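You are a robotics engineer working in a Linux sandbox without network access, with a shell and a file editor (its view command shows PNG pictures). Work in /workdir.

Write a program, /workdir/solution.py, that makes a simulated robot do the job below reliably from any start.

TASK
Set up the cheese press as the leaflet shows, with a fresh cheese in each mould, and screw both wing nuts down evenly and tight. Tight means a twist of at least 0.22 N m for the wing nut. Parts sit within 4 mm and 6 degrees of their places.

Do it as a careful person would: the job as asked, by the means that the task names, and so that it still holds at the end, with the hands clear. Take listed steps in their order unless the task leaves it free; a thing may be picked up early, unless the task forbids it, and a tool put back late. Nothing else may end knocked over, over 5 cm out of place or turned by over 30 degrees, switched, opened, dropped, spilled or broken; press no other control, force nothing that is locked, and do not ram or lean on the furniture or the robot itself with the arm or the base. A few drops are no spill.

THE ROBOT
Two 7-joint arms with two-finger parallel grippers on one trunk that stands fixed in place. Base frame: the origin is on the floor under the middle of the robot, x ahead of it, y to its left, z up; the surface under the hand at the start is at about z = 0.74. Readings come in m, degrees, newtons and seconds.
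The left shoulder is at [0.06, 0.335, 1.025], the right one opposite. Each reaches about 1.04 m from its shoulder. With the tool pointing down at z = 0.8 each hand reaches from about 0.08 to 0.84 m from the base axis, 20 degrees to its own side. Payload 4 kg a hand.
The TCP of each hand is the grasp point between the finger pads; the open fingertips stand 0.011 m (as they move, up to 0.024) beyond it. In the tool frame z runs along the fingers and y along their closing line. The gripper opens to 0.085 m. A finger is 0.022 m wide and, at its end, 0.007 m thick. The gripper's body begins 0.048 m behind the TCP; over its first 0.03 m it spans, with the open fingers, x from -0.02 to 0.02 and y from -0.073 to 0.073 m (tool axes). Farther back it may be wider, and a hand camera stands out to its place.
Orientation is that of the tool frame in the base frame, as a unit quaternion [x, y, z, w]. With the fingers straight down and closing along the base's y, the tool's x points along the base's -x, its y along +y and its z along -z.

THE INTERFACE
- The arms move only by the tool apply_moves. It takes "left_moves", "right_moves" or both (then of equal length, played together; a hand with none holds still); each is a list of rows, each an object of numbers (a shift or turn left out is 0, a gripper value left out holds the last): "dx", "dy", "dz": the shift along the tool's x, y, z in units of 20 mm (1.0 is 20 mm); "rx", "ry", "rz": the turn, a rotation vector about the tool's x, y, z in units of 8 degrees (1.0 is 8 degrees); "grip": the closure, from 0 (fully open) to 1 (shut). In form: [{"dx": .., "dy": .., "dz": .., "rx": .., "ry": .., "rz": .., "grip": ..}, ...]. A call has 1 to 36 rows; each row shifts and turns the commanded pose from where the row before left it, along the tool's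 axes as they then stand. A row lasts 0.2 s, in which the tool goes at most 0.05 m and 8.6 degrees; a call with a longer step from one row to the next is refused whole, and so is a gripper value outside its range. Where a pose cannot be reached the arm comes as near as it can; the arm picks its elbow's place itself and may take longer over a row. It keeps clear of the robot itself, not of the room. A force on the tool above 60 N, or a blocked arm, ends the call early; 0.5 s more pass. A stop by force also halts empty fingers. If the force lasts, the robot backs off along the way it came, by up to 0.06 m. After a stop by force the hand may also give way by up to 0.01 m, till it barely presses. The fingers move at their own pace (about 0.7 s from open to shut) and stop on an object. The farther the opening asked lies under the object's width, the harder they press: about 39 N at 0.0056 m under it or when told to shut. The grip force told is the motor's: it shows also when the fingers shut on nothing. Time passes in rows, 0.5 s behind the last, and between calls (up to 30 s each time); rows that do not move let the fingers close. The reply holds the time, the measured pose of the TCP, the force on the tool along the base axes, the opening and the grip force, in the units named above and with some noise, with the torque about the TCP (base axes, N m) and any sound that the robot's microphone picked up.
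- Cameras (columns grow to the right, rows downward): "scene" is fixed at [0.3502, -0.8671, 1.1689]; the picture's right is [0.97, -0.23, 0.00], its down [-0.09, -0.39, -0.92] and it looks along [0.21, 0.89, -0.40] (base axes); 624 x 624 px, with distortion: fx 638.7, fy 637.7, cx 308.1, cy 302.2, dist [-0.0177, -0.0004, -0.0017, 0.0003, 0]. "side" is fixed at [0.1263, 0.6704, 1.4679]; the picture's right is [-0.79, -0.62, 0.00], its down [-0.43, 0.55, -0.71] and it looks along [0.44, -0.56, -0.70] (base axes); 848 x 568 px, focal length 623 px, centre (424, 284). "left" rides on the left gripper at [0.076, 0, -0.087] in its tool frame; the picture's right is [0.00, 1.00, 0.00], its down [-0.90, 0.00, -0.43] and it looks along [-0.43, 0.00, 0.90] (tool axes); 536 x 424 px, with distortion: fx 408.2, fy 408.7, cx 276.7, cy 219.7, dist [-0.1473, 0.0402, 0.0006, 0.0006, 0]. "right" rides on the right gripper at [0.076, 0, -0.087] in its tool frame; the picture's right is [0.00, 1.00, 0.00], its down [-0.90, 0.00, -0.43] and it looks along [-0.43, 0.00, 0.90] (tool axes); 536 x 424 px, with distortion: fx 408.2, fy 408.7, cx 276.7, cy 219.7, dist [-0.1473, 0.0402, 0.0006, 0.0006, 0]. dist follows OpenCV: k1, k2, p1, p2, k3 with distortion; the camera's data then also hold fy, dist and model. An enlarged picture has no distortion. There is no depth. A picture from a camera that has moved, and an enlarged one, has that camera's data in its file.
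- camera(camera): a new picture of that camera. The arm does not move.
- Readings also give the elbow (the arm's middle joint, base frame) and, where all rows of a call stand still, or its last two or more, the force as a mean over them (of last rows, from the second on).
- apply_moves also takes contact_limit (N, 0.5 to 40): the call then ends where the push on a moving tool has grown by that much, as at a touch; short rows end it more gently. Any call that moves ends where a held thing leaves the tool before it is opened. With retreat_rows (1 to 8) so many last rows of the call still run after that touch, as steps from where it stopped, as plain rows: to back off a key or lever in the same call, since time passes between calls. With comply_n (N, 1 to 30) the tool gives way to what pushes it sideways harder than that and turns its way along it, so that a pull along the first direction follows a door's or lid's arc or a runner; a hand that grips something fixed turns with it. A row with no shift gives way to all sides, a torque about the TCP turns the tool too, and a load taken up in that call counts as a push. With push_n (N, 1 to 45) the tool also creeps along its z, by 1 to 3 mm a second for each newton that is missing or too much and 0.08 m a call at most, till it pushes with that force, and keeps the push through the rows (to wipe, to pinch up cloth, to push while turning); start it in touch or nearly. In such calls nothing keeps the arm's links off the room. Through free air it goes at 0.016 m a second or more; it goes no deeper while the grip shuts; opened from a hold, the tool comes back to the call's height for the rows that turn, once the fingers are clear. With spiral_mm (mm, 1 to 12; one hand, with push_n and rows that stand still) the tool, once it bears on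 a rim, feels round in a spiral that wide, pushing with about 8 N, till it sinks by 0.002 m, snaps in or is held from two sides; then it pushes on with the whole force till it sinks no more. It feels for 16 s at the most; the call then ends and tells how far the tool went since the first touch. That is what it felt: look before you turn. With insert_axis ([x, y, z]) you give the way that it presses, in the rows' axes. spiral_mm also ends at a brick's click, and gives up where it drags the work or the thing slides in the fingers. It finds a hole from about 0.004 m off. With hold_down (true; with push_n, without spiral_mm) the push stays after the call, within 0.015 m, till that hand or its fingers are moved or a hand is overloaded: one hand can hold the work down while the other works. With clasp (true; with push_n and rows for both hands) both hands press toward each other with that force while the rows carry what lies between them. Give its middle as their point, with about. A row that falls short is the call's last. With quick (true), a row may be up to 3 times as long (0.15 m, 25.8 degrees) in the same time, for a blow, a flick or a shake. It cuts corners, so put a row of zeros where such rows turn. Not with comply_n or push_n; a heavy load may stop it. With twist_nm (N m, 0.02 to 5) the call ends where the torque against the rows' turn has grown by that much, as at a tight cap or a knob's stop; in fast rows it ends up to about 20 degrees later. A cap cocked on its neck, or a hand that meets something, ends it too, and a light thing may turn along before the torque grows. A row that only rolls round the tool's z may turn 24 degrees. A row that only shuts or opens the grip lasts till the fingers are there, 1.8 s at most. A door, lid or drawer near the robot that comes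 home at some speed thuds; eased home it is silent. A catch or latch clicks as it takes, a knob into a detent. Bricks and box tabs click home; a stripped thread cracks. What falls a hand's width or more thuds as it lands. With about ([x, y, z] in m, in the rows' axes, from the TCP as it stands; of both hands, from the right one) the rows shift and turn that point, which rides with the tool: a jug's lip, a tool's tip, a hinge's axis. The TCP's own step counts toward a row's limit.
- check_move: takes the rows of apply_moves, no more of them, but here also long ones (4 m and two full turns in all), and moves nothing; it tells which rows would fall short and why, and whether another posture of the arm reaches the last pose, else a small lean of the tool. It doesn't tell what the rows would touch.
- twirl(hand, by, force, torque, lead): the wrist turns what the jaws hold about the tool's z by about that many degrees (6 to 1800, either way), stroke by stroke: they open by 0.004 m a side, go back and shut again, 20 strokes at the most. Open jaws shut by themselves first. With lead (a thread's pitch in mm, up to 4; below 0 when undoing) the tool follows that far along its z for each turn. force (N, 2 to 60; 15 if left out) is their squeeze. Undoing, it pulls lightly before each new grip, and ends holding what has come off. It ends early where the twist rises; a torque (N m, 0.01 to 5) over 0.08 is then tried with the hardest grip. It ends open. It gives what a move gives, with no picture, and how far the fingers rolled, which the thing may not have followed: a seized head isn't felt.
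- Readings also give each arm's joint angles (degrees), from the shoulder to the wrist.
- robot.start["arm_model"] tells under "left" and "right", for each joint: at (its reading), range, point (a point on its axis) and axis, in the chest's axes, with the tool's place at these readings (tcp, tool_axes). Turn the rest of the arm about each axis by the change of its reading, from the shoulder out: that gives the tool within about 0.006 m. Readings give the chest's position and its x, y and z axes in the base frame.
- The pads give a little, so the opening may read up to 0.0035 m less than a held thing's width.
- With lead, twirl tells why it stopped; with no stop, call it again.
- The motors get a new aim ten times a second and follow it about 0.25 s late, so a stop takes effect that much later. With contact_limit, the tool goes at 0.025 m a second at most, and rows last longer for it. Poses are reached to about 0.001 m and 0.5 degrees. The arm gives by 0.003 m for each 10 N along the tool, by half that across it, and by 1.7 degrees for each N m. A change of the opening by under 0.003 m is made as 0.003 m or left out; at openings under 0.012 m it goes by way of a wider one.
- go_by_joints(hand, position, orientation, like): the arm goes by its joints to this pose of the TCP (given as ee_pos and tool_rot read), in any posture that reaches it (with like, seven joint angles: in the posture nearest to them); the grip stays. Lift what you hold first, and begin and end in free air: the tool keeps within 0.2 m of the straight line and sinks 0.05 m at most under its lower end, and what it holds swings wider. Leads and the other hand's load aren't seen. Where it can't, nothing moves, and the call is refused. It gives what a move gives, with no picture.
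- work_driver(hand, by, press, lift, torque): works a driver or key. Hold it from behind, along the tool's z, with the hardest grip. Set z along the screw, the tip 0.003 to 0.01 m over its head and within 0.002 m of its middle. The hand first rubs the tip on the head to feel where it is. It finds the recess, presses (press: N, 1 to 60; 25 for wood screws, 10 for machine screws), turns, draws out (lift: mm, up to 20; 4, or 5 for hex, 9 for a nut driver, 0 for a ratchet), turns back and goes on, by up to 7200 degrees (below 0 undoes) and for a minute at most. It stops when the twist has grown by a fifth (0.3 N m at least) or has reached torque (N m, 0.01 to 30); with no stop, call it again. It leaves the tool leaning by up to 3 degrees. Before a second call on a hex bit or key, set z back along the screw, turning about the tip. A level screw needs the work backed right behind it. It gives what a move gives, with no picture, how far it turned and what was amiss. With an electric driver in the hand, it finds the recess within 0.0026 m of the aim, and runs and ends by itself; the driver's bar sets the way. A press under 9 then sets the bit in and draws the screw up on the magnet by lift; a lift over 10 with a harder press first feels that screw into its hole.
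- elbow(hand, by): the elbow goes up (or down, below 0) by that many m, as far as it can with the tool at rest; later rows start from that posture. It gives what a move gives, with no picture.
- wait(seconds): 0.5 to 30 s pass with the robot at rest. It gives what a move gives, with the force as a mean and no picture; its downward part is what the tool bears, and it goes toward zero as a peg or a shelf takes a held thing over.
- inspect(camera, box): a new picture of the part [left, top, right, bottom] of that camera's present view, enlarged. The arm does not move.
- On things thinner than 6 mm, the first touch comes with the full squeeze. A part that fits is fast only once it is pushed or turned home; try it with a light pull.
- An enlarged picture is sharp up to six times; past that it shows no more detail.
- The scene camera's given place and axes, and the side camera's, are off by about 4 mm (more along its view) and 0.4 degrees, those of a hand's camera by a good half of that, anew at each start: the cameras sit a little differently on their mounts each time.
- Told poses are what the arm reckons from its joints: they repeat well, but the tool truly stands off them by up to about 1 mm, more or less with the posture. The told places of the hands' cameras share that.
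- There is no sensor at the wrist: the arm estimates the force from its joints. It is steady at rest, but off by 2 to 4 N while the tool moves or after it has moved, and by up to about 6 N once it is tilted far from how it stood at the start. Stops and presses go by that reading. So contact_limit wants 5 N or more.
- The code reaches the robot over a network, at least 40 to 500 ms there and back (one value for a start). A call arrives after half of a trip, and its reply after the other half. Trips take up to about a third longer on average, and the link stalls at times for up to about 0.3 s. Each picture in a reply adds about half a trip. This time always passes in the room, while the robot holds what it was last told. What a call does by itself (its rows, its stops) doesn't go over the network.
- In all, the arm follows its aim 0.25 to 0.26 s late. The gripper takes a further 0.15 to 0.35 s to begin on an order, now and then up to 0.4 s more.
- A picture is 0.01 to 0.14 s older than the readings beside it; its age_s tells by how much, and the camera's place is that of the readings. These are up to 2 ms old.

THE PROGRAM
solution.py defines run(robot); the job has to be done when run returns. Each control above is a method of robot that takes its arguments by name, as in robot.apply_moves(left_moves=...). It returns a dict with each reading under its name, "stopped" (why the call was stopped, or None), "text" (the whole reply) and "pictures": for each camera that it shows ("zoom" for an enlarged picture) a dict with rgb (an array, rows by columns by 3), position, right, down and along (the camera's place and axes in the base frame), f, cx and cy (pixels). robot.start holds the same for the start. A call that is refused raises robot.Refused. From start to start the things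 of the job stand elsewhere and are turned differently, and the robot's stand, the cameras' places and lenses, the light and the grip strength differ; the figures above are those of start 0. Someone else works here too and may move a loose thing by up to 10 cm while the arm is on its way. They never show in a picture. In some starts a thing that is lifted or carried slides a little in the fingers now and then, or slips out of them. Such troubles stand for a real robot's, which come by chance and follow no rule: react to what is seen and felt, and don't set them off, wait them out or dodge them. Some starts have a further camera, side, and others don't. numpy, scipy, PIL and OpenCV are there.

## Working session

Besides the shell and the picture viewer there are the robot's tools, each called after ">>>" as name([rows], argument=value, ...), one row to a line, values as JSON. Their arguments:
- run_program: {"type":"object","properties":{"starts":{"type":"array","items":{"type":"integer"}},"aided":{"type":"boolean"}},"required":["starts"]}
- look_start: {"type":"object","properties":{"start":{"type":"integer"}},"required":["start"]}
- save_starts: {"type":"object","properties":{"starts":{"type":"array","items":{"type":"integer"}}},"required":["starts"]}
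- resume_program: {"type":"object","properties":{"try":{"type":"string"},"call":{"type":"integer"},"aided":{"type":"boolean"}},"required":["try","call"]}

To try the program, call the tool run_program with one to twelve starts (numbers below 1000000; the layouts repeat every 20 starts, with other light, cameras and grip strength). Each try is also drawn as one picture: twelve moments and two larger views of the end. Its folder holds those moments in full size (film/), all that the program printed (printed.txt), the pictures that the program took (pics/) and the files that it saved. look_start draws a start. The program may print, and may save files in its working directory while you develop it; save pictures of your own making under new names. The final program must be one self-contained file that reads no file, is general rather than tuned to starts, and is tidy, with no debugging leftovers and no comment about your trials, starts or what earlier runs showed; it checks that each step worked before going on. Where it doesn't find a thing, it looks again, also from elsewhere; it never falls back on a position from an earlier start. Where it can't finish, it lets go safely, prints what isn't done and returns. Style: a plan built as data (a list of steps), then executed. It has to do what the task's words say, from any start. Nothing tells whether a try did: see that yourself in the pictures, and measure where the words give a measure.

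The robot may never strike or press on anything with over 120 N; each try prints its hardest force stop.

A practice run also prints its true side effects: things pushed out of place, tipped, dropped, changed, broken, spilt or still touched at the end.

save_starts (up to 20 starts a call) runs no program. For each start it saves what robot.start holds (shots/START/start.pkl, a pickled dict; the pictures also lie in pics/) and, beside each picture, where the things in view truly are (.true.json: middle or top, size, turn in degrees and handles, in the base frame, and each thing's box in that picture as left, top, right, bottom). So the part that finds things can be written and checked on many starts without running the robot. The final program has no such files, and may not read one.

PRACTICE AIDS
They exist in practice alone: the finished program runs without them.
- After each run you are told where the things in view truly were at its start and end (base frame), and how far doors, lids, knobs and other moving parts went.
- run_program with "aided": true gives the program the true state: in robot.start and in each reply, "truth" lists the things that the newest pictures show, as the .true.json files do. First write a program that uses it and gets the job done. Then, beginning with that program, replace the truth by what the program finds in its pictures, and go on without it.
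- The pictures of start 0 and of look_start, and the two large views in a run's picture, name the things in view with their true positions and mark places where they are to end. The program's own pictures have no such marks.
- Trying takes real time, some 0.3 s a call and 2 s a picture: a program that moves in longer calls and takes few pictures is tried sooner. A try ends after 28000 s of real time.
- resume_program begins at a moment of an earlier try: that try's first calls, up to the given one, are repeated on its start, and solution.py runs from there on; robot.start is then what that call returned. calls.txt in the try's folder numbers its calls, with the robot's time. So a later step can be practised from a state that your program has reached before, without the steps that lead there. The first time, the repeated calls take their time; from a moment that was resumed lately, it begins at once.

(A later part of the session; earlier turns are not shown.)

```bash
cd /workdir; cat > solution.py <<'EOF'
import numpy as np
def run(robot):
    r = robot.inspect(camera="side", box=[110, 30, 400, 310]); print(r.keys(), r["text"]); print({k:v for k,v in r["pictures"]["zoom"].items() if k!='rgb'}, r["pictures"]["zoom"]["rgb"].shape)
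    robot.inspect(camera="side", box=[125, 90, 265, 230])
    robot.inspect(camera="side", box=[225, 50, 365, 190])
    robot.inspect(camera="side", box=[190, 170, 330, 310])
    robot.inspect(camera="side", box=[280, 120, 400, 240])
    robot.inspect(camera="scene", box=[400, 110, 624, 334])
    robot.inspect(camera="scene", box=[200, 190, 420, 410])
    robot.inspect(camera="scene", box=[320, 350, 540, 530])
    r=robot.inspect(camera="right", box=[110, 150, 370, 360]); print({k:v for k,v in r["pictures"]["zoom"].items() if k!='rgb'}, r["pictures"]["zoom"]["rgb"].shape)
    r = robot.apply_moves(left_moves=[{"dx":-1}], right_moves=[{"dx":-1}]); print(r.keys(), r["text"], r["pictures"].keys())
    r = robot.camera(camera="left"); print(r.keys(), r["text"], r["pictures"].keys())
EOF
python3 - <<'EOF'
import json,glob
for s in range(20):
    T={}
    for f in sorted(glob.glob(f'/workdir/shots/{s}/pics/*.true.json')):
        for t in json.load(open(f))['things']:
            T[(t['name'],tuple(t['centre']))]=t
    print('START',s)
    for k,t in sorted(T.items()):
        print('  ',t['name'],t['centre'],t['size'],t['yaw'],t['tilt'],t['foot_top_z'])
EOF
```

```text
START 0
   cheese mould [0.457, 0.278, 0.765] [0.06, 0.06, 0.05] -74.0 0 [0.74, 0.79]
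   cheese mould [0.598, 0.394, 0.765] [0.06, 0.06, 0.05] -21.0 0 [0.74, 0.79]
   cheese press base [0.609, 0.029, 0.819] [0.29, 0.136, 0.158] -89.0 0 [0.74, 0.898]
   crossbar [0.751, -0.016, 0.75] [0.276, 0.034, 0.02] 90.0 0 [0.74, 0.76]
   draining board [0.448, -0.094, 0.758] [0.173, 0.085, 0.036] -96.0 0 [0.74, 0.776]
   follower [0.429, 0.428, 0.755] [0.052, 0.052, 0.031] 78.0 0 [0.74, 0.771]
   follower [0.749, 0.202, 0.755] [0.052, 0.052, 0.031] -89.0 0 [0.74, 0.771]
   fresh cheese [0.504, 0.411, 0.762] [0.051, 0.051, 0.044] -9.0 0 [0.74, 0.784]
   fresh cheese [0.583, 0.232, 0.762] [0.051, 0.051, 0.044] -120.0 0 [0.74, 0.784]
   pusher block [0.534, -0.27, 0.755] [0.038, 0.038, 0.03] -80.0 0 [0.74, 0.77]
   pusher block [0.7, -0.249, 0.755] [0.038, 0.038, 0.03] 70.0 0 [0.74, 0.77]
   washer [0.609, -0.221, 0.759] [0.028, 0.028, 0.004] -87.0 0 [0.757, 0.761]
   washer [0.611, -0.271, 0.759] [0.028, 0.028, 0.004] -87.0 0 [0.757, 0.761]
   whey pan [0.471, 0.118, 0.75] [0.182, 0.094, 0.02] -93.0 0 [0.74, 0.76]
   wing nut [0.536, -0.405, 0.749] [0.048, 0.018, 0.023] 165.0 90 [0.74, 0.758]
   wing nut [0.715, -0.353, 0.749] [0.048, 0.018, 0.023] 65.0 90 [0.74, 0.758]
START 1
   cheese mould [0.535, 0.296, 0.765] [0.06, 0.06, 0.05] 172.0 0 [0.74, 0.79]
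   cheese mould [0.669, 0.486, 0.765] [0.06, 0.06, 0.05] -96.0 0 [0.74, 0.79]
   cheese press base [0.53, 0.068, 0.819] [0.29, 0.136, 0.158] -88.0 0 [0.74, 0.898]
   crossbar [0.74, -0.198, 0.75] [0.276, 0.034, 0.02] 78.0 0 [0.74, 0.76]
   draining board [0.36, -0.175, 0.758] [0.173, 0.085, 0.036] 111.0 0 [0.74, 0.776]
   follower [0.488, 0.384, 0.755] [0.052, 0.052, 0.031] -59.0 0 [0.74, 0.771]
   follower [0.622, 0.306, 0.755] [0.052, 0.052, 0.031] 160.0 0 [0.74, 0.771]
   fresh cheese [0.353, 0.467, 0.762] [0.051, 0.051, 0.044] -154.0 0 [0.74, 0.784]
   fresh cheese [0.444, 0.475, 0.762] [0.051, 0.051, 0.044] -6.0 0 [0.74, 0.784]
   pusher block [0.348, 0.057, 0.755] [0.038, 0.038, 0.03] 130.0 0 [0.74, 0.77]
   pusher block [0.648, -0.149, 0.755] [0.038, 0.038, 0.03] 125.0 0 [0.74, 0.77]
   washer [0.502, -0.131, 0.759] [0.028, 0.028, 0.004] -80.0 0 [0.757, 0.761]
   washer [0.511, -0.18, 0.759] [0.028, 0.028, 0.004] -80.0 0 [0.757, 0.761]
   whey pan [0.386, 0.236, 0.75] [0.182, 0.094, 0.02] -89.0 0 [0.74, 0.76]
   wing nut [0.486, -0.355, 0.749] [0.048, 0.018, 0.023] -54.0 90 [0.74, 0.758]
   wing nut [0.566, -0.297, 0.749] [0.048, 0.018, 0.023] 13.0 90 [0.74, 0.758]
START 2
   cheese mould [0.276, 0.362, 0.765] [0.06, 0.06, 0.05] 90.0 0 [0.74, 0.79]
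   cheese mould [0.311, 0.257, 0.765] [0.06, 0.06, 0.05] -106.0 0 [0.74, 0.79]
   cheese press base [0.474, -0.035, 0.819] [0.29, 0.136, 0.158] -96.0 0 [0.74, 0.898]
   crossbar [0.613, -0.092, 0.75] [0.276, 0.034, 0.02] -95.0 0 [0.74, 0.76]
   draining board [0.307, -0.166, 0.758] [0.173, 0.085, 0.036] 89.0 0 [0.74, 0.776]
   follower [0.489, 0.19, 0.755] [0.052, 0.052, 0.031] 48.0 0 [0.74, 0.771]
   follower [0.552, 0.284, 0.755] [0.052, 0.052, 0.031] 106.0 0 [0.74, 0.771]
   fresh cheese [0.393, 0.357, 0.762] [0.051, 0.051, 0.044] 109.0 0 [0.74, 0.784]
   fresh cheese [0.407, 0.279, 0.762] [0.051, 0.051, 0.044] 85.0 0 [0.74, 0.784]
   pusher block [0.36, -0.302, 0.755] [0.038, 0.038, 0.03] -19.0 0 [0.74, 0.77]
   pusher block [0.474, -0.408, 0.755] [0.038, 0.038, 0.03] -87.0 0 [0.74, 0.77]
   washer [0.507, -0.287, 0.759] [0.028, 0.028, 0.004] -113.0 0 [0.757, 0.761]
   washer [0.527, -0.241, 0.759] [0.028, 0.028, 0.004] -113.0 0 [0.757, 0.761]
   whey pan [0.299, 0.045, 0.75] [0.182, 0.094, 0.02] -90.0 0 [0.74, 0.76]
   wing nut [0.283, -0.335, 0.749] [0.048, 0.018, 0.023] 80.0 90 [0.74, 0.758]
   wing nut [0.397, -0.415, 0.749] [0.048, 0.018, 0.023] 42.0 90 [0.74, 0.758]
START 3
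   cheese mould [0.411, 0.478, 0.765] [0.06, 0.06, 0.05] -75.0 0 [0.74, 0.79]
   cheese mould [0.473, 0.335, 0.765] [0.06, 0.06, 0.05] 106.0 0 [0.74, 0.79]
   cheese press base [0.645, 0.058, 0.819] [0.29, 0.136, 0.158] -104.0 0 [0.74, 0.898]
   crossbar [0.528, -0.377, 0.75] [0.276, 0.034, 0.02] -9.0 0 [0.74, 0.76]
   draining board [0.478, -0.038, 0.758] [0.173, 0.085, 0.036] -92.0 0 [0.74, 0.776]
   follower [0.707, 0.281, 0.755] [0.052, 0.052, 0.031] 134.0 0 [0.74, 0.771]
   follower [0.718, 0.431, 0.755] [0.052, 0.052, 0.031] -52.0 0 [0.74, 0.771]
   fresh cheese [0.552, 0.467, 0.762] [0.051, 0.051, 0.044] -109.0 0 [0.74, 0.784]
   fresh cheese [0.566, 0.324, 0.762] [0.051, 0.051, 0.044] 105.0 0 [0.74, 0.784]
   pusher block [0.484, -0.176, 0.755] [0.038, 0.038, 0.03] -62.0 0 [0.74, 0.77]
   pusher block [0.498, -0.275, 0.755] [0.038, 0.038, 0.03] 63.0 0 [0.74, 0.77]
   washer [0.568, -0.233, 0.759] [0.028, 0.028, 0.004] -104.0 0 [0.757, 0.761]
   washer [0.58, -0.184, 0.759] [0.028, 0.028, 0.004] -104.0 0 [0.757, 0.761]
   whey pan [0.466, 0.171, 0.75] [0.182, 0.094, 0.02] -89.0 0 [0.74, 0.76]
   wing nut [0.751, -0.188, 0.749] [0.048, 0.018, 0.023] -75.0 90 [0.74, 0.758]
   wing nut [0.816, -0.134, 0.749] [0.048, 0.018, 0.023] -77.0 90 [0.74, 0.758]
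START 4
   cheese mould [0.339, 0.42, 0.765] [0.06, 0.06, 0.05] 32.0 0 [0.74, 0.79]
   cheese mould [0.47, 0.489, 0.765] [0.06, 0.06, 0.05] 74.0 0 [0.74, 0.79]
   cheese press base [0.554, 0.148, 0.819] [0.29, 0.136, 0.158] -91.0 0 [0.74, 0.898]
   crossbar [0.625, -0.226, 0.75] [0.276, 0.034, 0.02] -104.0 0 [0.74, 0.76]
   draining board [0.353, 0.02, 0.758] [0.173, 0.085, 0.036] -92.0 0 [0.74, 0.776]
   follower [0.456, 0.376, 0.755] [0.052, 0.052, 0.031] -20.0 0 [0.74, 0.771]
   follower [0.648, 0.385, 0.755] [0.052, 0.052, 0.031] 67.0 0 [0.74, 0.771]
   fresh cheese [0.557, 0.524, 0.762] [0.051, 0.051, 0.044] 154.0 0 [0.74, 0.784]
   fresh cheese [0.646, 0.488, 0.762] [0.051, 0.051, 0.044] 122.0 0 [0.74, 0.784]
   pusher block [0.344, -0.165, 0.755] [0.038, 0.038, 0.03] -163.0 0 [0.74, 0.77]
   pusher block [0.509, -0.233, 0.755] [0.038, 0.038, 0.03] -22.0 0 [0.74, 0.77]
   washer [0.505, -0.076, 0.759] [0.028, 0.028, 0.004] -75.0 0 [0.757, 0.761]
   washer [0.518, -0.125, 0.759] [0.028, 0.028, 0.004] -75.0 0 [0.757, 0.761]
   whey pan [0.368, 0.219, 0.75] [0.182, 0.094, 0.02] -94.0 0 [0.74, 0.76]
   wing nut [0.364, -0.288, 0.749] [0.048, 0.018, 0.023] -90.0 90 [0.74, 0.758]
   wing nut [0.42, -0.13, 0.749] [0.048, 0.018, 0.023] -26.0 90 [0.74, 0.758]
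START 5
   cheese mould [0.348, 0.289, 0.765] [0.06, 0.06, 0.05] -84.0 0 [0.74, 0.79]
   cheese mould [0.548, 0.17, 0.765] [0.06, 0.06, 0.05] 96.0 0 [0.74, 0.79]
   cheese press base [0.558, -0.029, 0.819] [0.29, 0.136, 0.158] -92.0 0 [0.74, 0.898]
   crossbar [0.653, -0.361, 0.75] [0.276, 0.034, 0.02] 56.0 0 [0.74, 0.76]
   draining board [0.383, -0.117, 0.758] [0.173, 0.085, 0.036] -75.0 0 [0.74, 0.776]
   follower [0.433, 0.381, 0.755] [0.052, 0.052, 0.031] -46.0 0 [0.74, 0.771]
   follower [0.594, 0.352, 0.755] [0.052, 0.052, 0.031] 125.0 0 [0.74, 0.771]
   fresh cheese [0.506, 0.279, 0.762] [0.051, 0.051, 0.044] 66.0 0 [0.74, 0.784]
   fresh cheese [0.64, 0.201, 0.762] [0.051, 0.051, 0.044] 85.0 0 [0.74, 0.784]
   pusher block [0.398, -0.399, 0.755] [0.038, 0.038, 0.03] -44.0 0 [0.74, 0.77]
   pusher block [0.513, -0.327, 0.755] [0.038, 0.038, 0.03] 165.0 0 [0.74, 0.77]
   washer [0.396, -0.305, 0.759] [0.028, 0.028, 0.004] -105.0 0 [0.757, 0.761]
   washer [0.409, -0.257, 0.759] [0.028, 0.028, 0.004] -105.0 0 [0.757, 0.761]
   whey pan [0.388, 0.141, 0.75] [0.182, 0.094, 0.02] -89.0 0 [0.74, 0.76]
   wing nut [0.316, -0.293, 0.749] [0.048, 0.018, 0.023] -77.0 90 [0.74, 0.758]
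   wing nut [0.359, -0.489, 0.749] [0.048, 0.018, 0.023] 79.0 90 [0.74, 0.758]
START 6
   cheese mould [0.339, 0.499, 0.765] [0.06, 0.06, 0.05] -50.0 0 [0.74, 0.79]
   cheese mould [0.443, 0.431, 0.765] [0.06, 0.06, 0.05] 3.0 0 [0.74, 0.79]
   cheese press base [0.549, 0.104, 0.819] [0.29, 0.136, 0.158] -81.0 0 [0.74, 0.898]
   crossbar [0.607, -0.223, 0.75] [0.276, 0.034, 0.02] 91.0 0 [0.74, 0.76]
   draining board [0.349, 0.012, 0.758] [0.173, 0.085, 0.036] 91.0 0 [0.74, 0.776]
   follower [0.535, 0.442, 0.755] [0.052, 0.052, 0.031] -106.0 0 [0.74, 0.771]
   follower [0.614, 0.414, 0.755] [0.052, 0.052, 0.031] -77.0 0 [0.74, 0.771]
   fresh cheese [0.435, 0.529, 0.762] [0.051, 0.051, 0.044] 45.0 0 [0.74, 0.784]
   fresh cheese [0.498, 0.315, 0.762] [0.051, 0.051, 0.044] -146.0 0 [0.74, 0.784]
   pusher block [0.318, -0.143, 0.755] [0.038, 0.038, 0.03] 92.0 0 [0.74, 0.77]
   pusher block [0.328, -0.307, 0.755] [0.038, 0.038, 0.03] -36.0 0 [0.74, 0.77]
   washer [0.508, -0.136, 0.759] [0.028, 0.028, 0.004] -87.0 0 [0.757, 0.761]
   washer [0.511, -0.186, 0.759] [0.028, 0.028, 0.004] -87.0 0 [0.757, 0.761]
   whey pan [0.354, 0.25, 0.75] [0.182, 0.094, 0.02] 94.0 0 [0.74, 0.76]
   wing nut [0.389, -0.202, 0.749] [0.048, 0.018, 0.023] 33.0 90 [0.74, 0.758]
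   wing nut [0.464, -0.267, 0.749] [0.048, 0.018, 0.023] 152.0 90 [0.74, 0.758]
START 7
   cheese mould [0.439, 0.324, 0.765] [0.06, 0.06, 0.05] -93.0 0 [0.74, 0.79]
   cheese mould [0.476, 0.517, 0.765] [0.06, 0.06, 0.05] -149.0 0 [0.74, 0.79]
   cheese press base [0.694, 0.082, 0.819] [0.29, 0.136, 0.158] -86.0 0 [0.74, 0.898]
   crossbar [0.8, -0.247, 0.75] [0.276, 0.034, 0.02] -69.0 0 [0.74, 0.76]
   draining board [0.499, -0.07, 0.758] [0.173, 0.085, 0.036] -80.0 0 [0.74, 0.776]
   follower [0.469, 0.421, 0.755] [0.052, 0.052, 0.031] 160.0 0 [0.74, 0.771]
   follower [0.583, 0.428, 0.755] [0.052, 0.052, 0.031] 128.0 0 [0.74, 0.771]
   fresh cheese [0.596, 0.322, 0.762] [0.051, 0.051, 0.044] -123.0 0 [0.74, 0.784]
   fresh cheese [0.691, 0.311, 0.762] [0.051, 0.051, 0.044] -113.0 0 [0.74, 0.784]
   pusher block [0.493, -0.244, 0.755] [0.038, 0.038, 0.03] 177.0 0 [0.74, 0.77]
   pusher block [0.66, -0.121, 0.755] [0.038, 0.038, 0.03] 10.0 0 [0.74, 0.77]
   washer [0.595, -0.19, 0.759] [0.028, 0.028, 0.004] -90.0 0 [0.757, 0.761]
   washer [0.595, -0.14, 0.759] [0.028, 0.028, 0.004] -90.0 0 [0.757, 0.761]
   whey pan [0.512, 0.159, 0.75] [0.182, 0.094, 0.02] -98.0 0 [0.74, 0.76]
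   wing nut [0.603, -0.266, 0.749] [0.048, 0.018, 0.023] -164.0 90 [0.74, 0.758]
   wing nut [0.628, -0.341, 0.749] [0.048, 0.018, 0.023] -37.0 90 [0.74, 0.758]
START 8
   cheese mould [0.376, 0.347, 0.765] [0.06, 0.06, 0.05] -1.0 0 [0.74, 0.79]
   cheese mould [0.471, 0.374, 0.765] [0.06, 0.06, 0.05] 168.0 0 [0.74, 0.79]
   cheese press base [0.566, -0.047, 0.819] [0.29, 0.136, 0.158] -91.0 0 [0.74, 0.898]
   crossbar [0.695, -0.139, 0.75] [0.276, 0.034, 0.02] 81.0 0 [0.74, 0.76]
   draining board [0.417, -0.142, 0.758] [0.173, 0.085, 0.036] -97.0 0 [0.74, 0.776]
   follower [0.59, 0.227, 0.755] [0.052, 0.052, 0.031] 84.0 0 [0.74, 0.771]
   follower [0.699, 0.075, 0.755] [0.052, 0.052, 0.031] -3.0 0 [0.74, 0.771]
   fresh cheese [0.471, 0.273, 0.762] [0.051, 0.051, 0.044] -169.0 0 [0.74, 0.784]
   fresh cheese [0.571, 0.375, 0.762] [0.051, 0.051, 0.044] 151.0 0 [0.74, 0.784]
   pusher block [0.463, -0.321, 0.755] [0.038, 0.038, 0.03] 146.0 0 [0.74, 0.77]
   pusher block [0.745, -0.363, 0.755] [0.038, 0.038, 0.03] -29.0 0 [0.74, 0.77]
   washer [0.57, -0.307, 0.759] [0.028, 0.028, 0.004] -103.0 0 [0.757, 0.761]
   washer [0.581, -0.259, 0.759] [0.028, 0.028, 0.004] -103.0 0 [0.757, 0.761]
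   whey pan [0.389, 0.075, 0.75] [0.182, 0.094, 0.02] -88.0 0 [0.74, 0.76]
   wing nut [0.373, -0.282, 0.749] [0.048, 0.018, 0.023] 42.0 90 [0.74, 0.758]
   wing nut [0.376, -0.446, 0.749] [0.048, 0.018, 0.023] 14.0 90 [0.74, 0.758]
START 9
   cheese mould [0.331, 0.201, 0.765] [0.06, 0.06, 0.05] -91.0 0 [0.74, 0.79]
   cheese mould [0.415, 0.393, 0.765] [0.06, 0.06, 0.05] -136.0 0 [0.74, 0.79]
   cheese press base [0.514, -0.035, 0.819] [0.29, 0.136, 0.158] 97.0 0 [0.74, 0.898]
   crossbar [0.649, -0.404, 0.75] [0.276, 0.034, 0.02] 92.0 0 [0.74, 0.76]
   draining board [0.32, -0.14, 0.758] [0.173, 0.085, 0.036] -90.0 0 [0.74, 0.776]
   follower [0.509, 0.312, 0.755] [0.052, 0.052, 0.031] 104.0 0 [0.74, 0.771]
   follower [0.53, 0.202, 0.755] [0.052, 0.052, 0.031] 145.0 0 [0.74, 0.771]
   fresh cheese [0.289, 0.327, 0.762] [0.051, 0.051, 0.044] -38.0 0 [0.74, 0.784]
   fresh cheese [0.422, 0.26, 0.762] [0.051, 0.051, 0.044] 16.0 0 [0.74, 0.784]
   pusher block [0.327, -0.277, 0.755] [0.038, 0.038, 0.03] 177.0 0 [0.74, 0.77]
   pusher block [0.528, -0.375, 0.755] [0.038, 0.038, 0.03] -124.0 0 [0.74, 0.77]
   washer [0.448, -0.242, 0.759] [0.028, 0.028, 0.004] -78.0 0 [0.757, 0.761]
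   washer [0.459, -0.29, 0.759] [0.028, 0.028, 0.004] -78.0 0 [0.757, 0.761]
   whey pan [0.354, 0.06, 0.75] [0.182, 0.094, 0.02] -95.0 0 [0.74, 0.76]
   wing nut [0.269, -0.352, 0.749] [0.048, 0.018, 0.023] 173.0 90 [0.74, 0.758]
   wing nut [0.36, -0.492, 0.749] [0.048, 0.018, 0.023] 147.0 90 [0.74, 0.758]
START 10
   cheese mould [0.291, 0.25, 0.765] [0.06, 0.06, 0.05] -169.0 0 [0.74, 0.79]
   cheese mould [0.385, 0.27, 0.765] [0.06, 0.06, 0.05] -97.0 0 [0.74, 0.79]
   cheese press base [0.461, 0.017, 0.819] [0.29, 0.136, 0.158] -92.0 0 [0.74, 0.898]
   crossbar [0.597, -0.159, 0.75] [0.276, 0.034, 0.02] -99.0 0 [0.74, 0.76]
   draining board [0.306, -0.156, 0.758] [0.173, 0.085, 0.036] -91.0 0 [0.74, 0.776]
   follower [0.406, 0.427, 0.755] [0.052, 0.052, 0.031] 21.0 0 [0.74, 0.771]
   follower [0.545, 0.302, 0.755] [0.052, 0.052, 0.031] -87.0 0 [0.74, 0.771]
   fresh cheese [0.317, 0.442, 0.762] [0.051, 0.051, 0.044] -127.0 0 [0.74, 0.784]
   fresh cheese [0.589, 0.157, 0.762] [0.051, 0.051, 0.044] -4.0 0 [0.74, 0.784]
   pusher block [0.283, -0.33, 0.755] [0.038, 0.038, 0.03] 173.0 0 [0.74, 0.77]
   pusher block [0.376, -0.396, 0.755] [0.038, 0.038, 0.03] -174.0 0 [0.74, 0.77]
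   washer [0.431, -0.232, 0.759] [0.028, 0.028, 0.004] -92.0 0 [0.757, 0.761]
   washer [0.433, -0.182, 0.759] [0.028, 0.028, 0.004] -92.0 0 [0.757, 0.761]
   whey pan [0.297, 0.094, 0.75] [0.182, 0.094, 0.02] -86.0 0 [0.74, 0.76]
   wing nut [0.395, -0.328, 0.749] [0.048, 0.018, 0.023] -120.0 90 [0.74, 0.758]
   wing nut [0.512, -0.203, 0.749] [0.048, 0.018, 0.023] 11.0 90 [0.74, 0.758]
START 11
   cheese mould [0.375, 0.463, 0.765] [0.06, 0.06, 0.05] 19.0 0 [0.74, 0.79]
   cheese mould [0.38, 0.329, 0.765] [0.06, 0.06, 0.05] 79.0 0 [0.74, 0.79]
   cheese press base [0.505, 0.063, 0.819] [0.29, 0.136, 0.158] -89.0 0 [0.74, 0.898]
   crossbar [0.762, -0.141, 0.75] [0.276, 0.034, 0.02] 2.0 0 [0.74, 0.76]
   draining board [0.37, -0.04, 0.758] [0.173, 0.085, 0.036] -90.0 0 [0.74, 0.776]
   follower [0.594, 0.428, 0.755] [0.052, 0.052, 0.031] -6.0 0 [0.74, 0.771]
   follower [0.617, 0.263, 0.755] [0.052, 0.052, 0.031] -171.0 0 [0.74, 0.771]
   fresh cheese [0.464, 0.28, 0.762] [0.051, 0.051, 0.044] -160.0 0 [0.74, 0.784]
   fresh cheese [0.497, 0.361, 0.762] [0.051, 0.051, 0.044] 101.0 0 [0.74, 0.784]
   pusher block [0.291, -0.075, 0.755] [0.038, 0.038, 0.03] 1.0 0 [0.74, 0.77]
   pusher block [0.336, -0.187, 0.755] [0.038, 0.038, 0.03] 100.0 0 [0.74, 0.77]
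   washer [0.483, -0.235, 0.759] [0.028, 0.028, 0.004] -99.0 0 [0.757, 0.761]
   washer [0.491, -0.185, 0.759] [0.028, 0.028, 0.004] -99.0 0 [0.757, 0.761]
   whey pan [0.365, 0.159, 0.75] [0.182, 0.094, 0.02] -90.0 0 [0.74, 0.76]
   wing nut [0.416, -0.3, 0.749] [0.048, 0.018, 0.023] 1.0 90 [0.74, 0.758]
   wing nut [0.537, -0.317, 0.749] [0.048, 0.018, 0.023] -11.0 90 [0.74, 0.758]
START 12
   cheese mould [0.452, 0.349, 0.765] [0.06, 0.06, 0.05] -102.0 0 [0.74, 0.79]
   cheese mould [0.465, 0.233, 0.765] [0.06, 0.06, 0.05] -165.0 0 [0.74, 0.79]
   cheese press base [0.62, -0.03, 0.819] [0.29, 0.136, 0.158] -90.0 0 [0.74, 0.898]
   crossbar [0.858, -0.287, 0.75] [0.276, 0.034, 0.02] 178.0 0 [0.74, 0.76]
   draining board [0.454, -0.137, 0.758] [0.173, 0.085, 0.036] -80.0 0 [0.74, 0.776]
   follower [0.587, 0.188, 0.755] [0.052, 0.052, 0.031] -14.0 0 [0.74, 0.771]
   follower [0.759, -0.063, 0.755] [0.052, 0.052, 0.031] -136.0 0 [0.74, 0.771]
   fresh cheese [0.644, 0.266, 0.762] [0.051, 0.051, 0.044] 10.0 0 [0.74, 0.784]
   fresh cheese [0.764, 0.363, 0.762] [0.051, 0.051, 0.044] 33.0 0 [0.74, 0.784]
   pusher block [0.42, -0.343, 0.755] [0.038, 0.038, 0.03] 115.0 0 [0.74, 0.77]
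   pusher block [0.587, -0.416, 0.755] [0.038, 0.038, 0.03] -102.0 0 [0.74, 0.77]
   washer [0.581, -0.324, 0.759] [0.028, 0.028, 0.004] -110.0 0 [0.757, 0.761]
   washer [0.598, -0.277, 0.759] [0.028, 0.028, 0.004] -110.0 0 [0.757, 0.761]
   whey pan [0.464, 0.071, 0.75] [0.182, 0.094, 0.02] -85.0 0 [0.74, 0.76]
   wing nut [0.511, -0.323, 0.749] [0.048, 0.018, 0.023] -80.0 90 [0.74, 0.758]
   wing nut [0.625, -0.475, 0.749] [0.048, 0.018, 0.023] -169.0 90 [0.74, 0.758]
START 13
   cheese mould [0.465, 0.371, 0.765] [0.06, 0.06, 0.05] 175.0 0 [0.74, 0.79]
   cheese mould [0.736, 0.399, 0.765] [0.06, 0.06, 0.05] -167.0 0 [0.74, 0.79]
   cheese press base [0.615, 0.049, 0.819] [0.29, 0.136, 0.158] -90.0 0 [0.74, 0.898]
   crossbar [0.753, -0.042, 0.75] [0.276, 0.034, 0.02] -91.0 0 [0.74, 0.76]
   draining board [0.447, -0.106, 0.758] [0.173, 0.085, 0.036] -96.0 0 [0.74, 0.776]
   follower [0.571, 0.425, 0.755] [0.052, 0.052, 0.031] 126.0 0 [0.74, 0.771]
   follower [0.655, 0.289, 0.755] [0.052, 0.052, 0.031] 101.0 0 [0.74, 0.771]
   fresh cheese [0.544, 0.279, 0.762] [0.051, 0.051, 0.044] 57.0 0 [0.74, 0.784]
   fresh cheese [0.761, 0.192, 0.762] [0.051, 0.051, 0.044] -80.0 0 [0.74, 0.784]
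   pusher block [0.452, -0.409, 0.755] [0.038, 0.038, 0.03] 58.0 0 [0.74, 0.77]
   pusher block [0.671, -0.139, 0.755] [0.038, 0.038, 0.03] 56.0 0 [0.74, 0.77]
   washer [0.57, -0.188, 0.759] [0.028, 0.028, 0.004] -75.0 0 [0.757, 0.761]
   washer [0.583, -0.236, 0.759] [0.028, 0.028, 0.004] -75.0 0 [0.757, 0.761]
   whey pan [0.447, 0.128, 0.75] [0.182, 0.094, 0.02] -88.0 0 [0.74, 0.76]
   wing nut [0.493, -0.314, 0.749] [0.048, 0.018, 0.023] -98.0 90 [0.74, 0.758]
   wing nut [0.7, -0.261, 0.749] [0.048, 0.018, 0.023] -33.0 90 [0.74, 0.758]
START 14
   cheese mould [0.441, 0.347, 0.765] [0.06, 0.06, 0.05] -56.0 0 [0.74, 0.79]
   cheese mould [0.569, 0.187, 0.765] [0.06, 0.06, 0.05] 65.0 0 [0.74, 0.79]
   cheese press base [0.611, -0.036, 0.819] [0.29, 0.136, 0.158] -88.0 0 [0.74, 0.898]
   crossbar [0.743, -0.144, 0.75] [0.276, 0.034, 0.02] 96.0 0 [0.74, 0.76]
   draining board [0.457, -0.122, 0.758] [0.173, 0.085, 0.036] -86.0 0 [0.74, 0.776]
   follower [0.689, 0.203, 0.755] [0.052, 0.052, 0.031] 2.0 0 [0.74, 0.771]
   follower [0.704, 0.346, 0.755] [0.052, 0.052, 0.031] 151.0 0 [0.74, 0.771]
   fresh cheese [0.536, 0.285, 0.762] [0.051, 0.051, 0.044] 173.0 0 [0.74, 0.784]
   fresh cheese [0.57, 0.403, 0.762] [0.051, 0.051, 0.044] -108.0 0 [0.74, 0.784]
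   pusher block [0.648, -0.397, 0.755] [0.038, 0.038, 0.03] 52.0 0 [0.74, 0.77]
   pusher block [0.746, -0.349, 0.755] [0.038, 0.038, 0.03] -58.0 0 [0.74, 0.77]
   washer [0.557, -0.29, 0.759] [0.028, 0.028, 0.004] -105.0 0 [0.757, 0.761]
   washer [0.57, -0.241, 0.759] [0.028, 0.028, 0.004] -105.0 0 [0.757, 0.761]
   whey pan [0.45, 0.108, 0.75] [0.182, 0.094, 0.02] -100.0 0 [0.74, 0.76]
   wing nut [0.455, -0.298, 0.749] [0.048, 0.018, 0.023] -19.0 90 [0.74, 0.758]
   wing nut [0.821, -0.189, 0.749] [0.048, 0.018, 0.023] 103.0 90 [0.74, 0.758]
START 15
   cheese mould [0.408, 0.313, 0.765] [0.06, 0.06, 0.05] 173.0 0 [0.74, 0.79]
   cheese mould [0.507, 0.399, 0.765] [0.06, 0.06, 0.05] -109.0 0 [0.74, 0.79]
   cheese press base [0.57, 0.02, 0.819] [0.29, 0.136, 0.158] -90.0 0 [0.74, 0.898]
   crossbar [0.752, -0.312, 0.75] [0.276, 0.034, 0.02] -91.0 0 [0.74, 0.76]
   draining board [0.395, -0.222, 0.758] [0.173, 0.085, 0.036] -111.0 0 [0.74, 0.776]
   follower [0.688, 0.397, 0.755] [0.052, 0.052, 0.031] 49.0 0 [0.74, 0.771]
   follower [0.711, 0.155, 0.755] [0.052, 0.052, 0.031] 102.0 0 [0.74, 0.771]
   fresh cheese [0.367, 0.404, 0.762] [0.051, 0.051, 0.044] -151.0 0 [0.74, 0.784]
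   fresh cheese [0.626, 0.261, 0.762] [0.051, 0.051, 0.044] -139.0 0 [0.74, 0.784]
   pusher block [0.487, -0.367, 0.755] [0.038, 0.038, 0.03] -69.0 0 [0.74, 0.77]
   pusher block [0.53, -0.268, 0.755] [0.038, 0.038, 0.03] -81.0 0 [0.74, 0.77]
   washer [0.614, -0.234, 0.759] [0.028, 0.028, 0.004] -80.0 0 [0.757, 0.761]
   washer [0.623, -0.283, 0.759] [0.028, 0.028, 0.004] -80.0 0 [0.757, 0.761]
   whey pan [0.41, 0.103, 0.75] [0.182, 0.094, 0.02] -92.0 0 [0.74, 0.76]
   wing nut [0.432, -0.453, 0.749] [0.048, 0.018, 0.023] 103.0 90 [0.74, 0.758]
   wing nut [0.706, -0.125, 0.749] [0.048, 0.018, 0.023] -3.0 90 [0.74, 0.758]
START 16
   cheese mould [0.318, 0.291, 0.765] [0.06, 0.06, 0.05] -81.0 0 [0.74, 0.79]
   cheese mould [0.366, 0.379, 0.765] [0.06, 0.06, 0.05] 105.0 0 [0.74, 0.79]
   cheese press base [0.519, 0.002, 0.819] [0.29, 0.136, 0.158] -95.0 0 [0.74, 0.898]
   crossbar [0.658, -0.305, 0.75] [0.276, 0.034, 0.02] 88.0 0 [0.74, 0.76]
   draining board [0.37, -0.09, 0.758] [0.173, 0.085, 0.036] -90.0 0 [0.74, 0.776]
   follower [0.589, 0.354, 0.755] [0.052, 0.052, 0.031] -21.0 0 [0.74, 0.771]
   follower [0.614, 0.239, 0.755] [0.052, 0.052, 0.031] -121.0 0 [0.74, 0.771]
   fresh cheese [0.41, 0.269, 0.762] [0.051, 0.051, 0.044] -101.0 0 [0.74, 0.784]
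   fresh cheese [0.47, 0.414, 0.762] [0.051, 0.051, 0.044] -119.0 0 [0.74, 0.784]
   pusher block [0.447, -0.229, 0.755] [0.038, 0.038, 0.03] -144.0 0 [0.74, 0.77]
   pusher block [0.459, -0.386, 0.755] [0.038, 0.038, 0.03] -151.0 0 [0.74, 0.77]
   washer [0.547, -0.22, 0.759] [0.028, 0.028, 0.004] -67.0 0 [0.757, 0.761]
   washer [0.566, -0.266, 0.759] [0.028, 0.028, 0.004] -67.0 0 [0.757, 0.761]
   whey pan [0.359, 0.103, 0.75] [0.182, 0.094, 0.02] -89.0 0 [0.74, 0.76]
   wing nut [0.379, -0.456, 0.749] [0.048, 0.018, 0.023] -125.0 90 [0.74, 0.758]
   wing nut [0.682, -0.125, 0.749] [0.048, 0.018, 0.023] -51.0 90 [0.74, 0.758]
START 17
   cheese mould [0.356, 0.391, 0.765] [0.06, 0.06, 0.05] 94.0 0 [0.74, 0.79]
   cheese mould [0.48, 0.307, 0.765] [0.06, 0.06, 0.05] 82.0 0 [0.74, 0.79]
   cheese press base [0.469, -0.013, 0.819] [0.29, 0.136, 0.158] -91.0 0 [0.74, 0.898]
   crossbar [0.583, -0.347, 0.75] [0.276, 0.034, 0.02] -77.0 0 [0.74, 0.76]
   draining board [0.298, -0.161, 0.758] [0.173, 0.085, 0.036] -97.0 0 [0.74, 0.776]
   follower [0.241, 0.313, 0.755] [0.052, 0.052, 0.031] -129.0 0 [0.74, 0.771]
   follower [0.431, 0.396, 0.755] [0.052, 0.052, 0.031] -1.0 0 [0.74, 0.771]
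   fresh cheese [0.343, 0.256, 0.762] [0.051, 0.051, 0.044] -57.0 0 [0.74, 0.784]
   fresh cheese [0.562, 0.206, 0.762] [0.051, 0.051, 0.044] -130.0 0 [0.74, 0.784]
   pusher block [0.279, -0.463, 0.755] [0.038, 0.038, 0.03] 36.0 0 [0.74, 0.77]
   pusher block [0.402, -0.389, 0.755] [0.038, 0.038, 0.03] 97.0 0 [0.74, 0.77]
   washer [0.425, -0.209, 0.759] [0.028, 0.028, 0.004] -82.0 0 [0.757, 0.761]
   washer [0.432, -0.259, 0.759] [0.028, 0.028, 0.004] -82.0 0 [0.757, 0.761]
   whey pan [0.312, 0.056, 0.75] [0.182, 0.094, 0.02] -85.0 0 [0.74, 0.76]
   wing nut [0.323, -0.355, 0.749] [0.048, 0.018, 0.023] 78.0 90 [0.74, 0.758]
   wing nut [0.494, -0.387, 0.749] [0.048, 0.018, 0.023] 139.0 90 [0.74, 0.758]
START 18
   cheese mould [0.467, 0.277, 0.765] [0.06, 0.06, 0.05] 154.0 0 [0.74, 0.79]
   cheese mould [0.592, 0.291, 0.765] [0.06, 0.06, 0.05] 129.0 0 [0.74, 0.79]
   cheese press base [0.697, 0.06, 0.819] [0.29, 0.136, 0.158] 109.0 0 [0.74, 0.898]
   crossbar [0.761, -0.397, 0.75] [0.276, 0.034, 0.02] 82.0 0 [0.74, 0.76]
   draining board [0.51, -0.173, 0.758] [0.173, 0.085, 0.036] -99.0 0 [0.74, 0.776]
   follower [0.641, 0.387, 0.755] [0.052, 0.052, 0.031] 163.0 0 [0.74, 0.771]
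   follower [0.72, 0.275, 0.755] [0.052, 0.052, 0.031] -35.0 0 [0.74, 0.771]
   fresh cheese [0.494, 0.383, 0.762] [0.051, 0.051, 0.044] 1.0 0 [0.74, 0.784]
   fresh cheese [0.725, 0.373, 0.762] [0.051, 0.051, 0.044] -69.0 0 [0.74, 0.784]
   pusher block [0.543, -0.46, 0.755] [0.038, 0.038, 0.03] 151.0 0 [0.74, 0.77]
   pusher block [0.543, -0.37, 0.755] [0.038, 0.038, 0.03] -25.0 0 [0.74, 0.77]
   washer [0.724, -0.198, 0.759] [0.028, 0.028, 0.004] -126.0 0 [0.757, 0.761]
   washer [0.754, -0.158, 0.759] [0.028, 0.028, 0.004] -126.0 0 [0.757, 0.761]
   whey pan [0.516, 0.045, 0.75] [0.182, 0.094, 0.02] -87.0 0 [0.74, 0.76]
   wing nut [0.648, -0.393, 0.749] [0.048, 0.018, 0.023] 53.0 90 [0.74, 0.758]
   wing nut [0.855, -0.227, 0.749] [0.048, 0.018, 0.023] -105.0 90 [0.74, 0.758]
START 19
   cheese mould [0.333, 0.337, 0.765] [0.06, 0.06, 0.05] 63.0 0 [0.74, 0.79]
   cheese mould [0.638, 0.268, 0.765] [0.06, 0.06, 0.05] 160.0 0 [0.74, 0.79]
   cheese press base [0.512, 0.06, 0.819] [0.29, 0.136, 0.158] -92.0 0 [0.74, 0.898]
   crossbar [0.683, -0.21, 0.75] [0.276, 0.034, 0.02] -81.0 0 [0.74, 0.76]
   draining board [0.37, -0.04, 0.758] [0.173, 0.085, 0.036] -90.0 0 [0.74, 0.776]
   follower [0.443, 0.498, 0.755] [0.052, 0.052, 0.031] -16.0 0 [0.74, 0.771]
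   follower [0.648, 0.044, 0.755] [0.052, 0.052, 0.031] -137.0 0 [0.74, 0.771]
   fresh cheese [0.425, 0.415, 0.762] [0.051, 0.051, 0.044] 165.0 0 [0.74, 0.784]
   fresh cheese [0.662, 0.367, 0.762] [0.051, 0.051, 0.044] 164.0 0 [0.74, 0.784]
   pusher block [0.309, -0.167, 0.755] [0.038, 0.038, 0.03] -174.0 0 [0.74, 0.77]
   pusher block [0.538, -0.132, 0.755] [0.038, 0.038, 0.03] 145.0 0 [0.74, 0.77]
   washer [0.462, -0.23, 0.759] [0.028, 0.028, 0.004] -95.0 0 [0.757, 0.761]
   washer [0.467, -0.18, 0.759] [0.028, 0.028, 0.004] -95.0 0 [0.757, 0.761]
   whey pan [0.343, 0.154, 0.75] [0.182, 0.094, 0.02] -89.0 0 [0.74, 0.76]
   wing nut [0.373, -0.299, 0.749] [0.048, 0.018, 0.023] -147.0 90 [0.74, 0.758]
   wing nut [0.523, -0.405, 0.749] [0.048, 0.018, 0.023] -51.0 90 [0.74, 0.758]
```

>>> run_program(starts=[0])

```text
start 0: the program ran to its end; ended at 2 s after 11 calls; force stops 0; side effects: none; picture: runs/002_start0/film.png
truly, at the start (base frame, m): cheese press base middle [0.609, 0.029, 0.819], turned -89.0 degrees; whey pan middle [0.471, 0.118, 0.75], turned -93.0 degrees; draining board middle [0.448, -0.094, 0.758], turned -96.0 degrees; cheese mould middle [0.457, 0.278, 0.765], turned -74.0 degrees; fresh cheese middle [0.504, 0.411, 0.762], turned -9.0 degrees; follower middle [0.749, 0.202, 0.755], turned -89.0 degrees; pusher block middle [0.7, -0.249, 0.755], turned 70.0 degrees; washer middle [0.609, -0.221, 0.759], turned -87.0 degrees; cheese mould middle [0.598, 0.394, 0.765], turned -21.0 degrees; fresh cheese middle [0.583, 0.232, 0.762], turned -120.0 degrees; follower middle [0.429, 0.428, 0.755], turned 78.0 degrees; pusher block middle [0.534, -0.27, 0.755], turned -80.0 degrees; washer middle [0.611, -0.271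, 0.759], turned -87.0 degrees; crossbar middle [0.751, -0.016, 0.75], turned 90.0 degrees; wing nut middle [0.715, -0.353, 0.749], turned 65.0 degrees; wing nut middle [0.536, -0.405, 0.749], turned 165.0 degrees
truly, at the end (base frame, m): cheese press base middle [0.609, 0.029, 0.819], turned -89.0 degrees; whey pan middle [0.471, 0.118, 0.75], turned -93.0 degrees; draining board middle [0.448, -0.094, 0.758], turned -96.0 degrees; cheese mould middle [0.457, 0.278, 0.765], turned -74.0 degrees; fresh cheese middle [0.504, 0.411, 0.762], turned -9.0 degrees; follower middle [0.749, 0.202, 0.755], turned -89.0 degrees; pusher block middle [0.7, -0.249, 0.755], turned 70.0 degrees; washer middle [0.609, -0.221, 0.759], turned -87.0 degrees; cheese mould middle [0.598, 0.394, 0.765], turned -21.0 degrees; fresh cheese middle [0.583, 0.232, 0.762], turned -120.0 degrees; follower middle [0.429, 0.428, 0.755], turned 78.0 degrees; pusher block middle [0.534, -0.27, 0.755], turned -80.0 degrees; washer middle [0.611, -0.271, 0.759], turned -87.0 degrees; crossbar middle [0.751, -0.016, 0.75], turned 90.0 degrees; wing nut middle [0.715, -0.353, 0.749], turned 65.0 degrees; wing nut middle [0.536, -0.405, 0.749], turned 165.0 degrees
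dict_keys(['stopped', 'text', '2.03 times; it has an f, cx and cy of its own', 'pictures']) 2.03 times; it has an f, cx and cy of its own
{'position': array([0.1263, 0.6704, 1.4679]), 'right': array([-0.7876, -0.6162,  0.    ]), 'down': array([-0.4309,  0.5507, -0.7149]), 'along': array([ 0.4405, -0.563 , -0.6993]), 'f': 1263.2, 'cx': 766.8, 'cy': 515.3, 'age_s': 0.124} (568, 848, 3)
{'position': array([ 0.3953, -0.2719,  1.1135]), 'right': array([4.0e-04, 1.0e+00, 1.4e-03]), 'down': array([ 0.9025, -0.001 ,  0.4307]), 'along': array([ 0.4307,  0.0011, -0.9025]), 'f': 788.7, 'cx': 343.8, 'cy': 138.6, 'age_s': 0.13} (421, 536, 3)
dict_keys(['stopped', 'text', 'clock', 'left_ee_pos', 'left_tool_rot', 'left_ft_force', 'left_ft_torque', 'left_grip_width', 'left_finger_force', 'left_joint angles', 'left_elbow', 'right_ee_pos', 'right_tool_rot', 'right_ft_force', 'right_ft_torque', 'right_grip_width', 'right_finger_force', 'right_joint angles', 'right_elbow', "left joints allow a turn about the tool's z of", "right joints allow a turn about the tool's z of", 'chest position', 'chest axes', 'pictures']) clock: 1.7
left_ee_pos: [0.4482, 0.1655, 1.0715]
left_tool_rot: [-0.001, 1.0, -0.001, -0.002]
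left_ft_force: [0.0, -0.2, 0.1]
left_ft_torque: [0.0, 0.07, 0.29]
left_grip_width: 0.0853
left_finger_force: 0.1
left_joint angles: [-2.8, 19.0, -36.1, 82.6, 11.0, 82.1, 146.5]
left_elbow: [0.1929, 0.343, 1.424]
right_ee_pos: [0.4907, -0.2708, 1.0267]
right_tool_rot: [0.0, 1.0, 0.001, -0.001]
right_ft_force: [-2.7, 0.3, 0.0]
right_ft_torque: [-0.02, -0.27, -0.03]
right_grip_width: 0.0853
right_finger_force: 0.0
right_joint angles: [-35.6, 39.7, -79.5, 86.1, 38.9, 86.3, 136.2]
right_elbow: [0.2689, -0.4919, 1.352]
left joints allow a turn about the tool's z of: [70.0, -340.0]
right joints allow a turn about the tool's z of: [350.0, -60.0]
chest position: [0.0, 0.0, 1.0247]
chest axes: [[1.0, 0.0, 0.0], [0.0, 1.0, 0.0], [0.0, 0.0, 1.0]] dict_keys([])
dict_keys(['stopped', 'text', 'taken', 'pictures']) taken dict_keys(['left'])
```

```bash
cd /workdir; ls -R runs; cat runs/002_start0/calls.txt
```

```text
runs:
002_start0

runs/002_start0:
calls.txt
film
film.png
pics
printed.txt
solution.py

runs/002_start0/film:
00_0s.png
01_0s.png
02_0s.png
03_0s.png
04_0s.png
05_0s.png
06_2s.png
07_2s.png
08_2s.png
09_2s.png
10_2s.png
11_2s.png

runs/002_start0/pics:
000_left.json
000_left.png
000_right.json
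000_right.png
000_scene.json
000_scene.png
000_side.json
000_side.png
001_zoom.json
001_zoom.png
002_zoom.json
002_zoom.png
003_zoom.json
003_zoom.png
004_zoom.json
004_zoom.png
005_zoom.json
005_zoom.png
006_zoom.json
006_zoom.png
007_zoom.json
007_zoom.png
008_zoom.json
008_zoom.png
009_zoom.json
009_zoom.png
011_left.json
011_left.png
1 0.1 s inspect
2 0.2 s inspect
3 0.3 s inspect
4 0.4 s inspect
5 0.5 s inspect
6 0.6 s inspect
7 0.7 s inspect
8 0.8 s inspect
9 0.9 s inspect
10 1.7 s apply_moves
11 1.8 s camera
```

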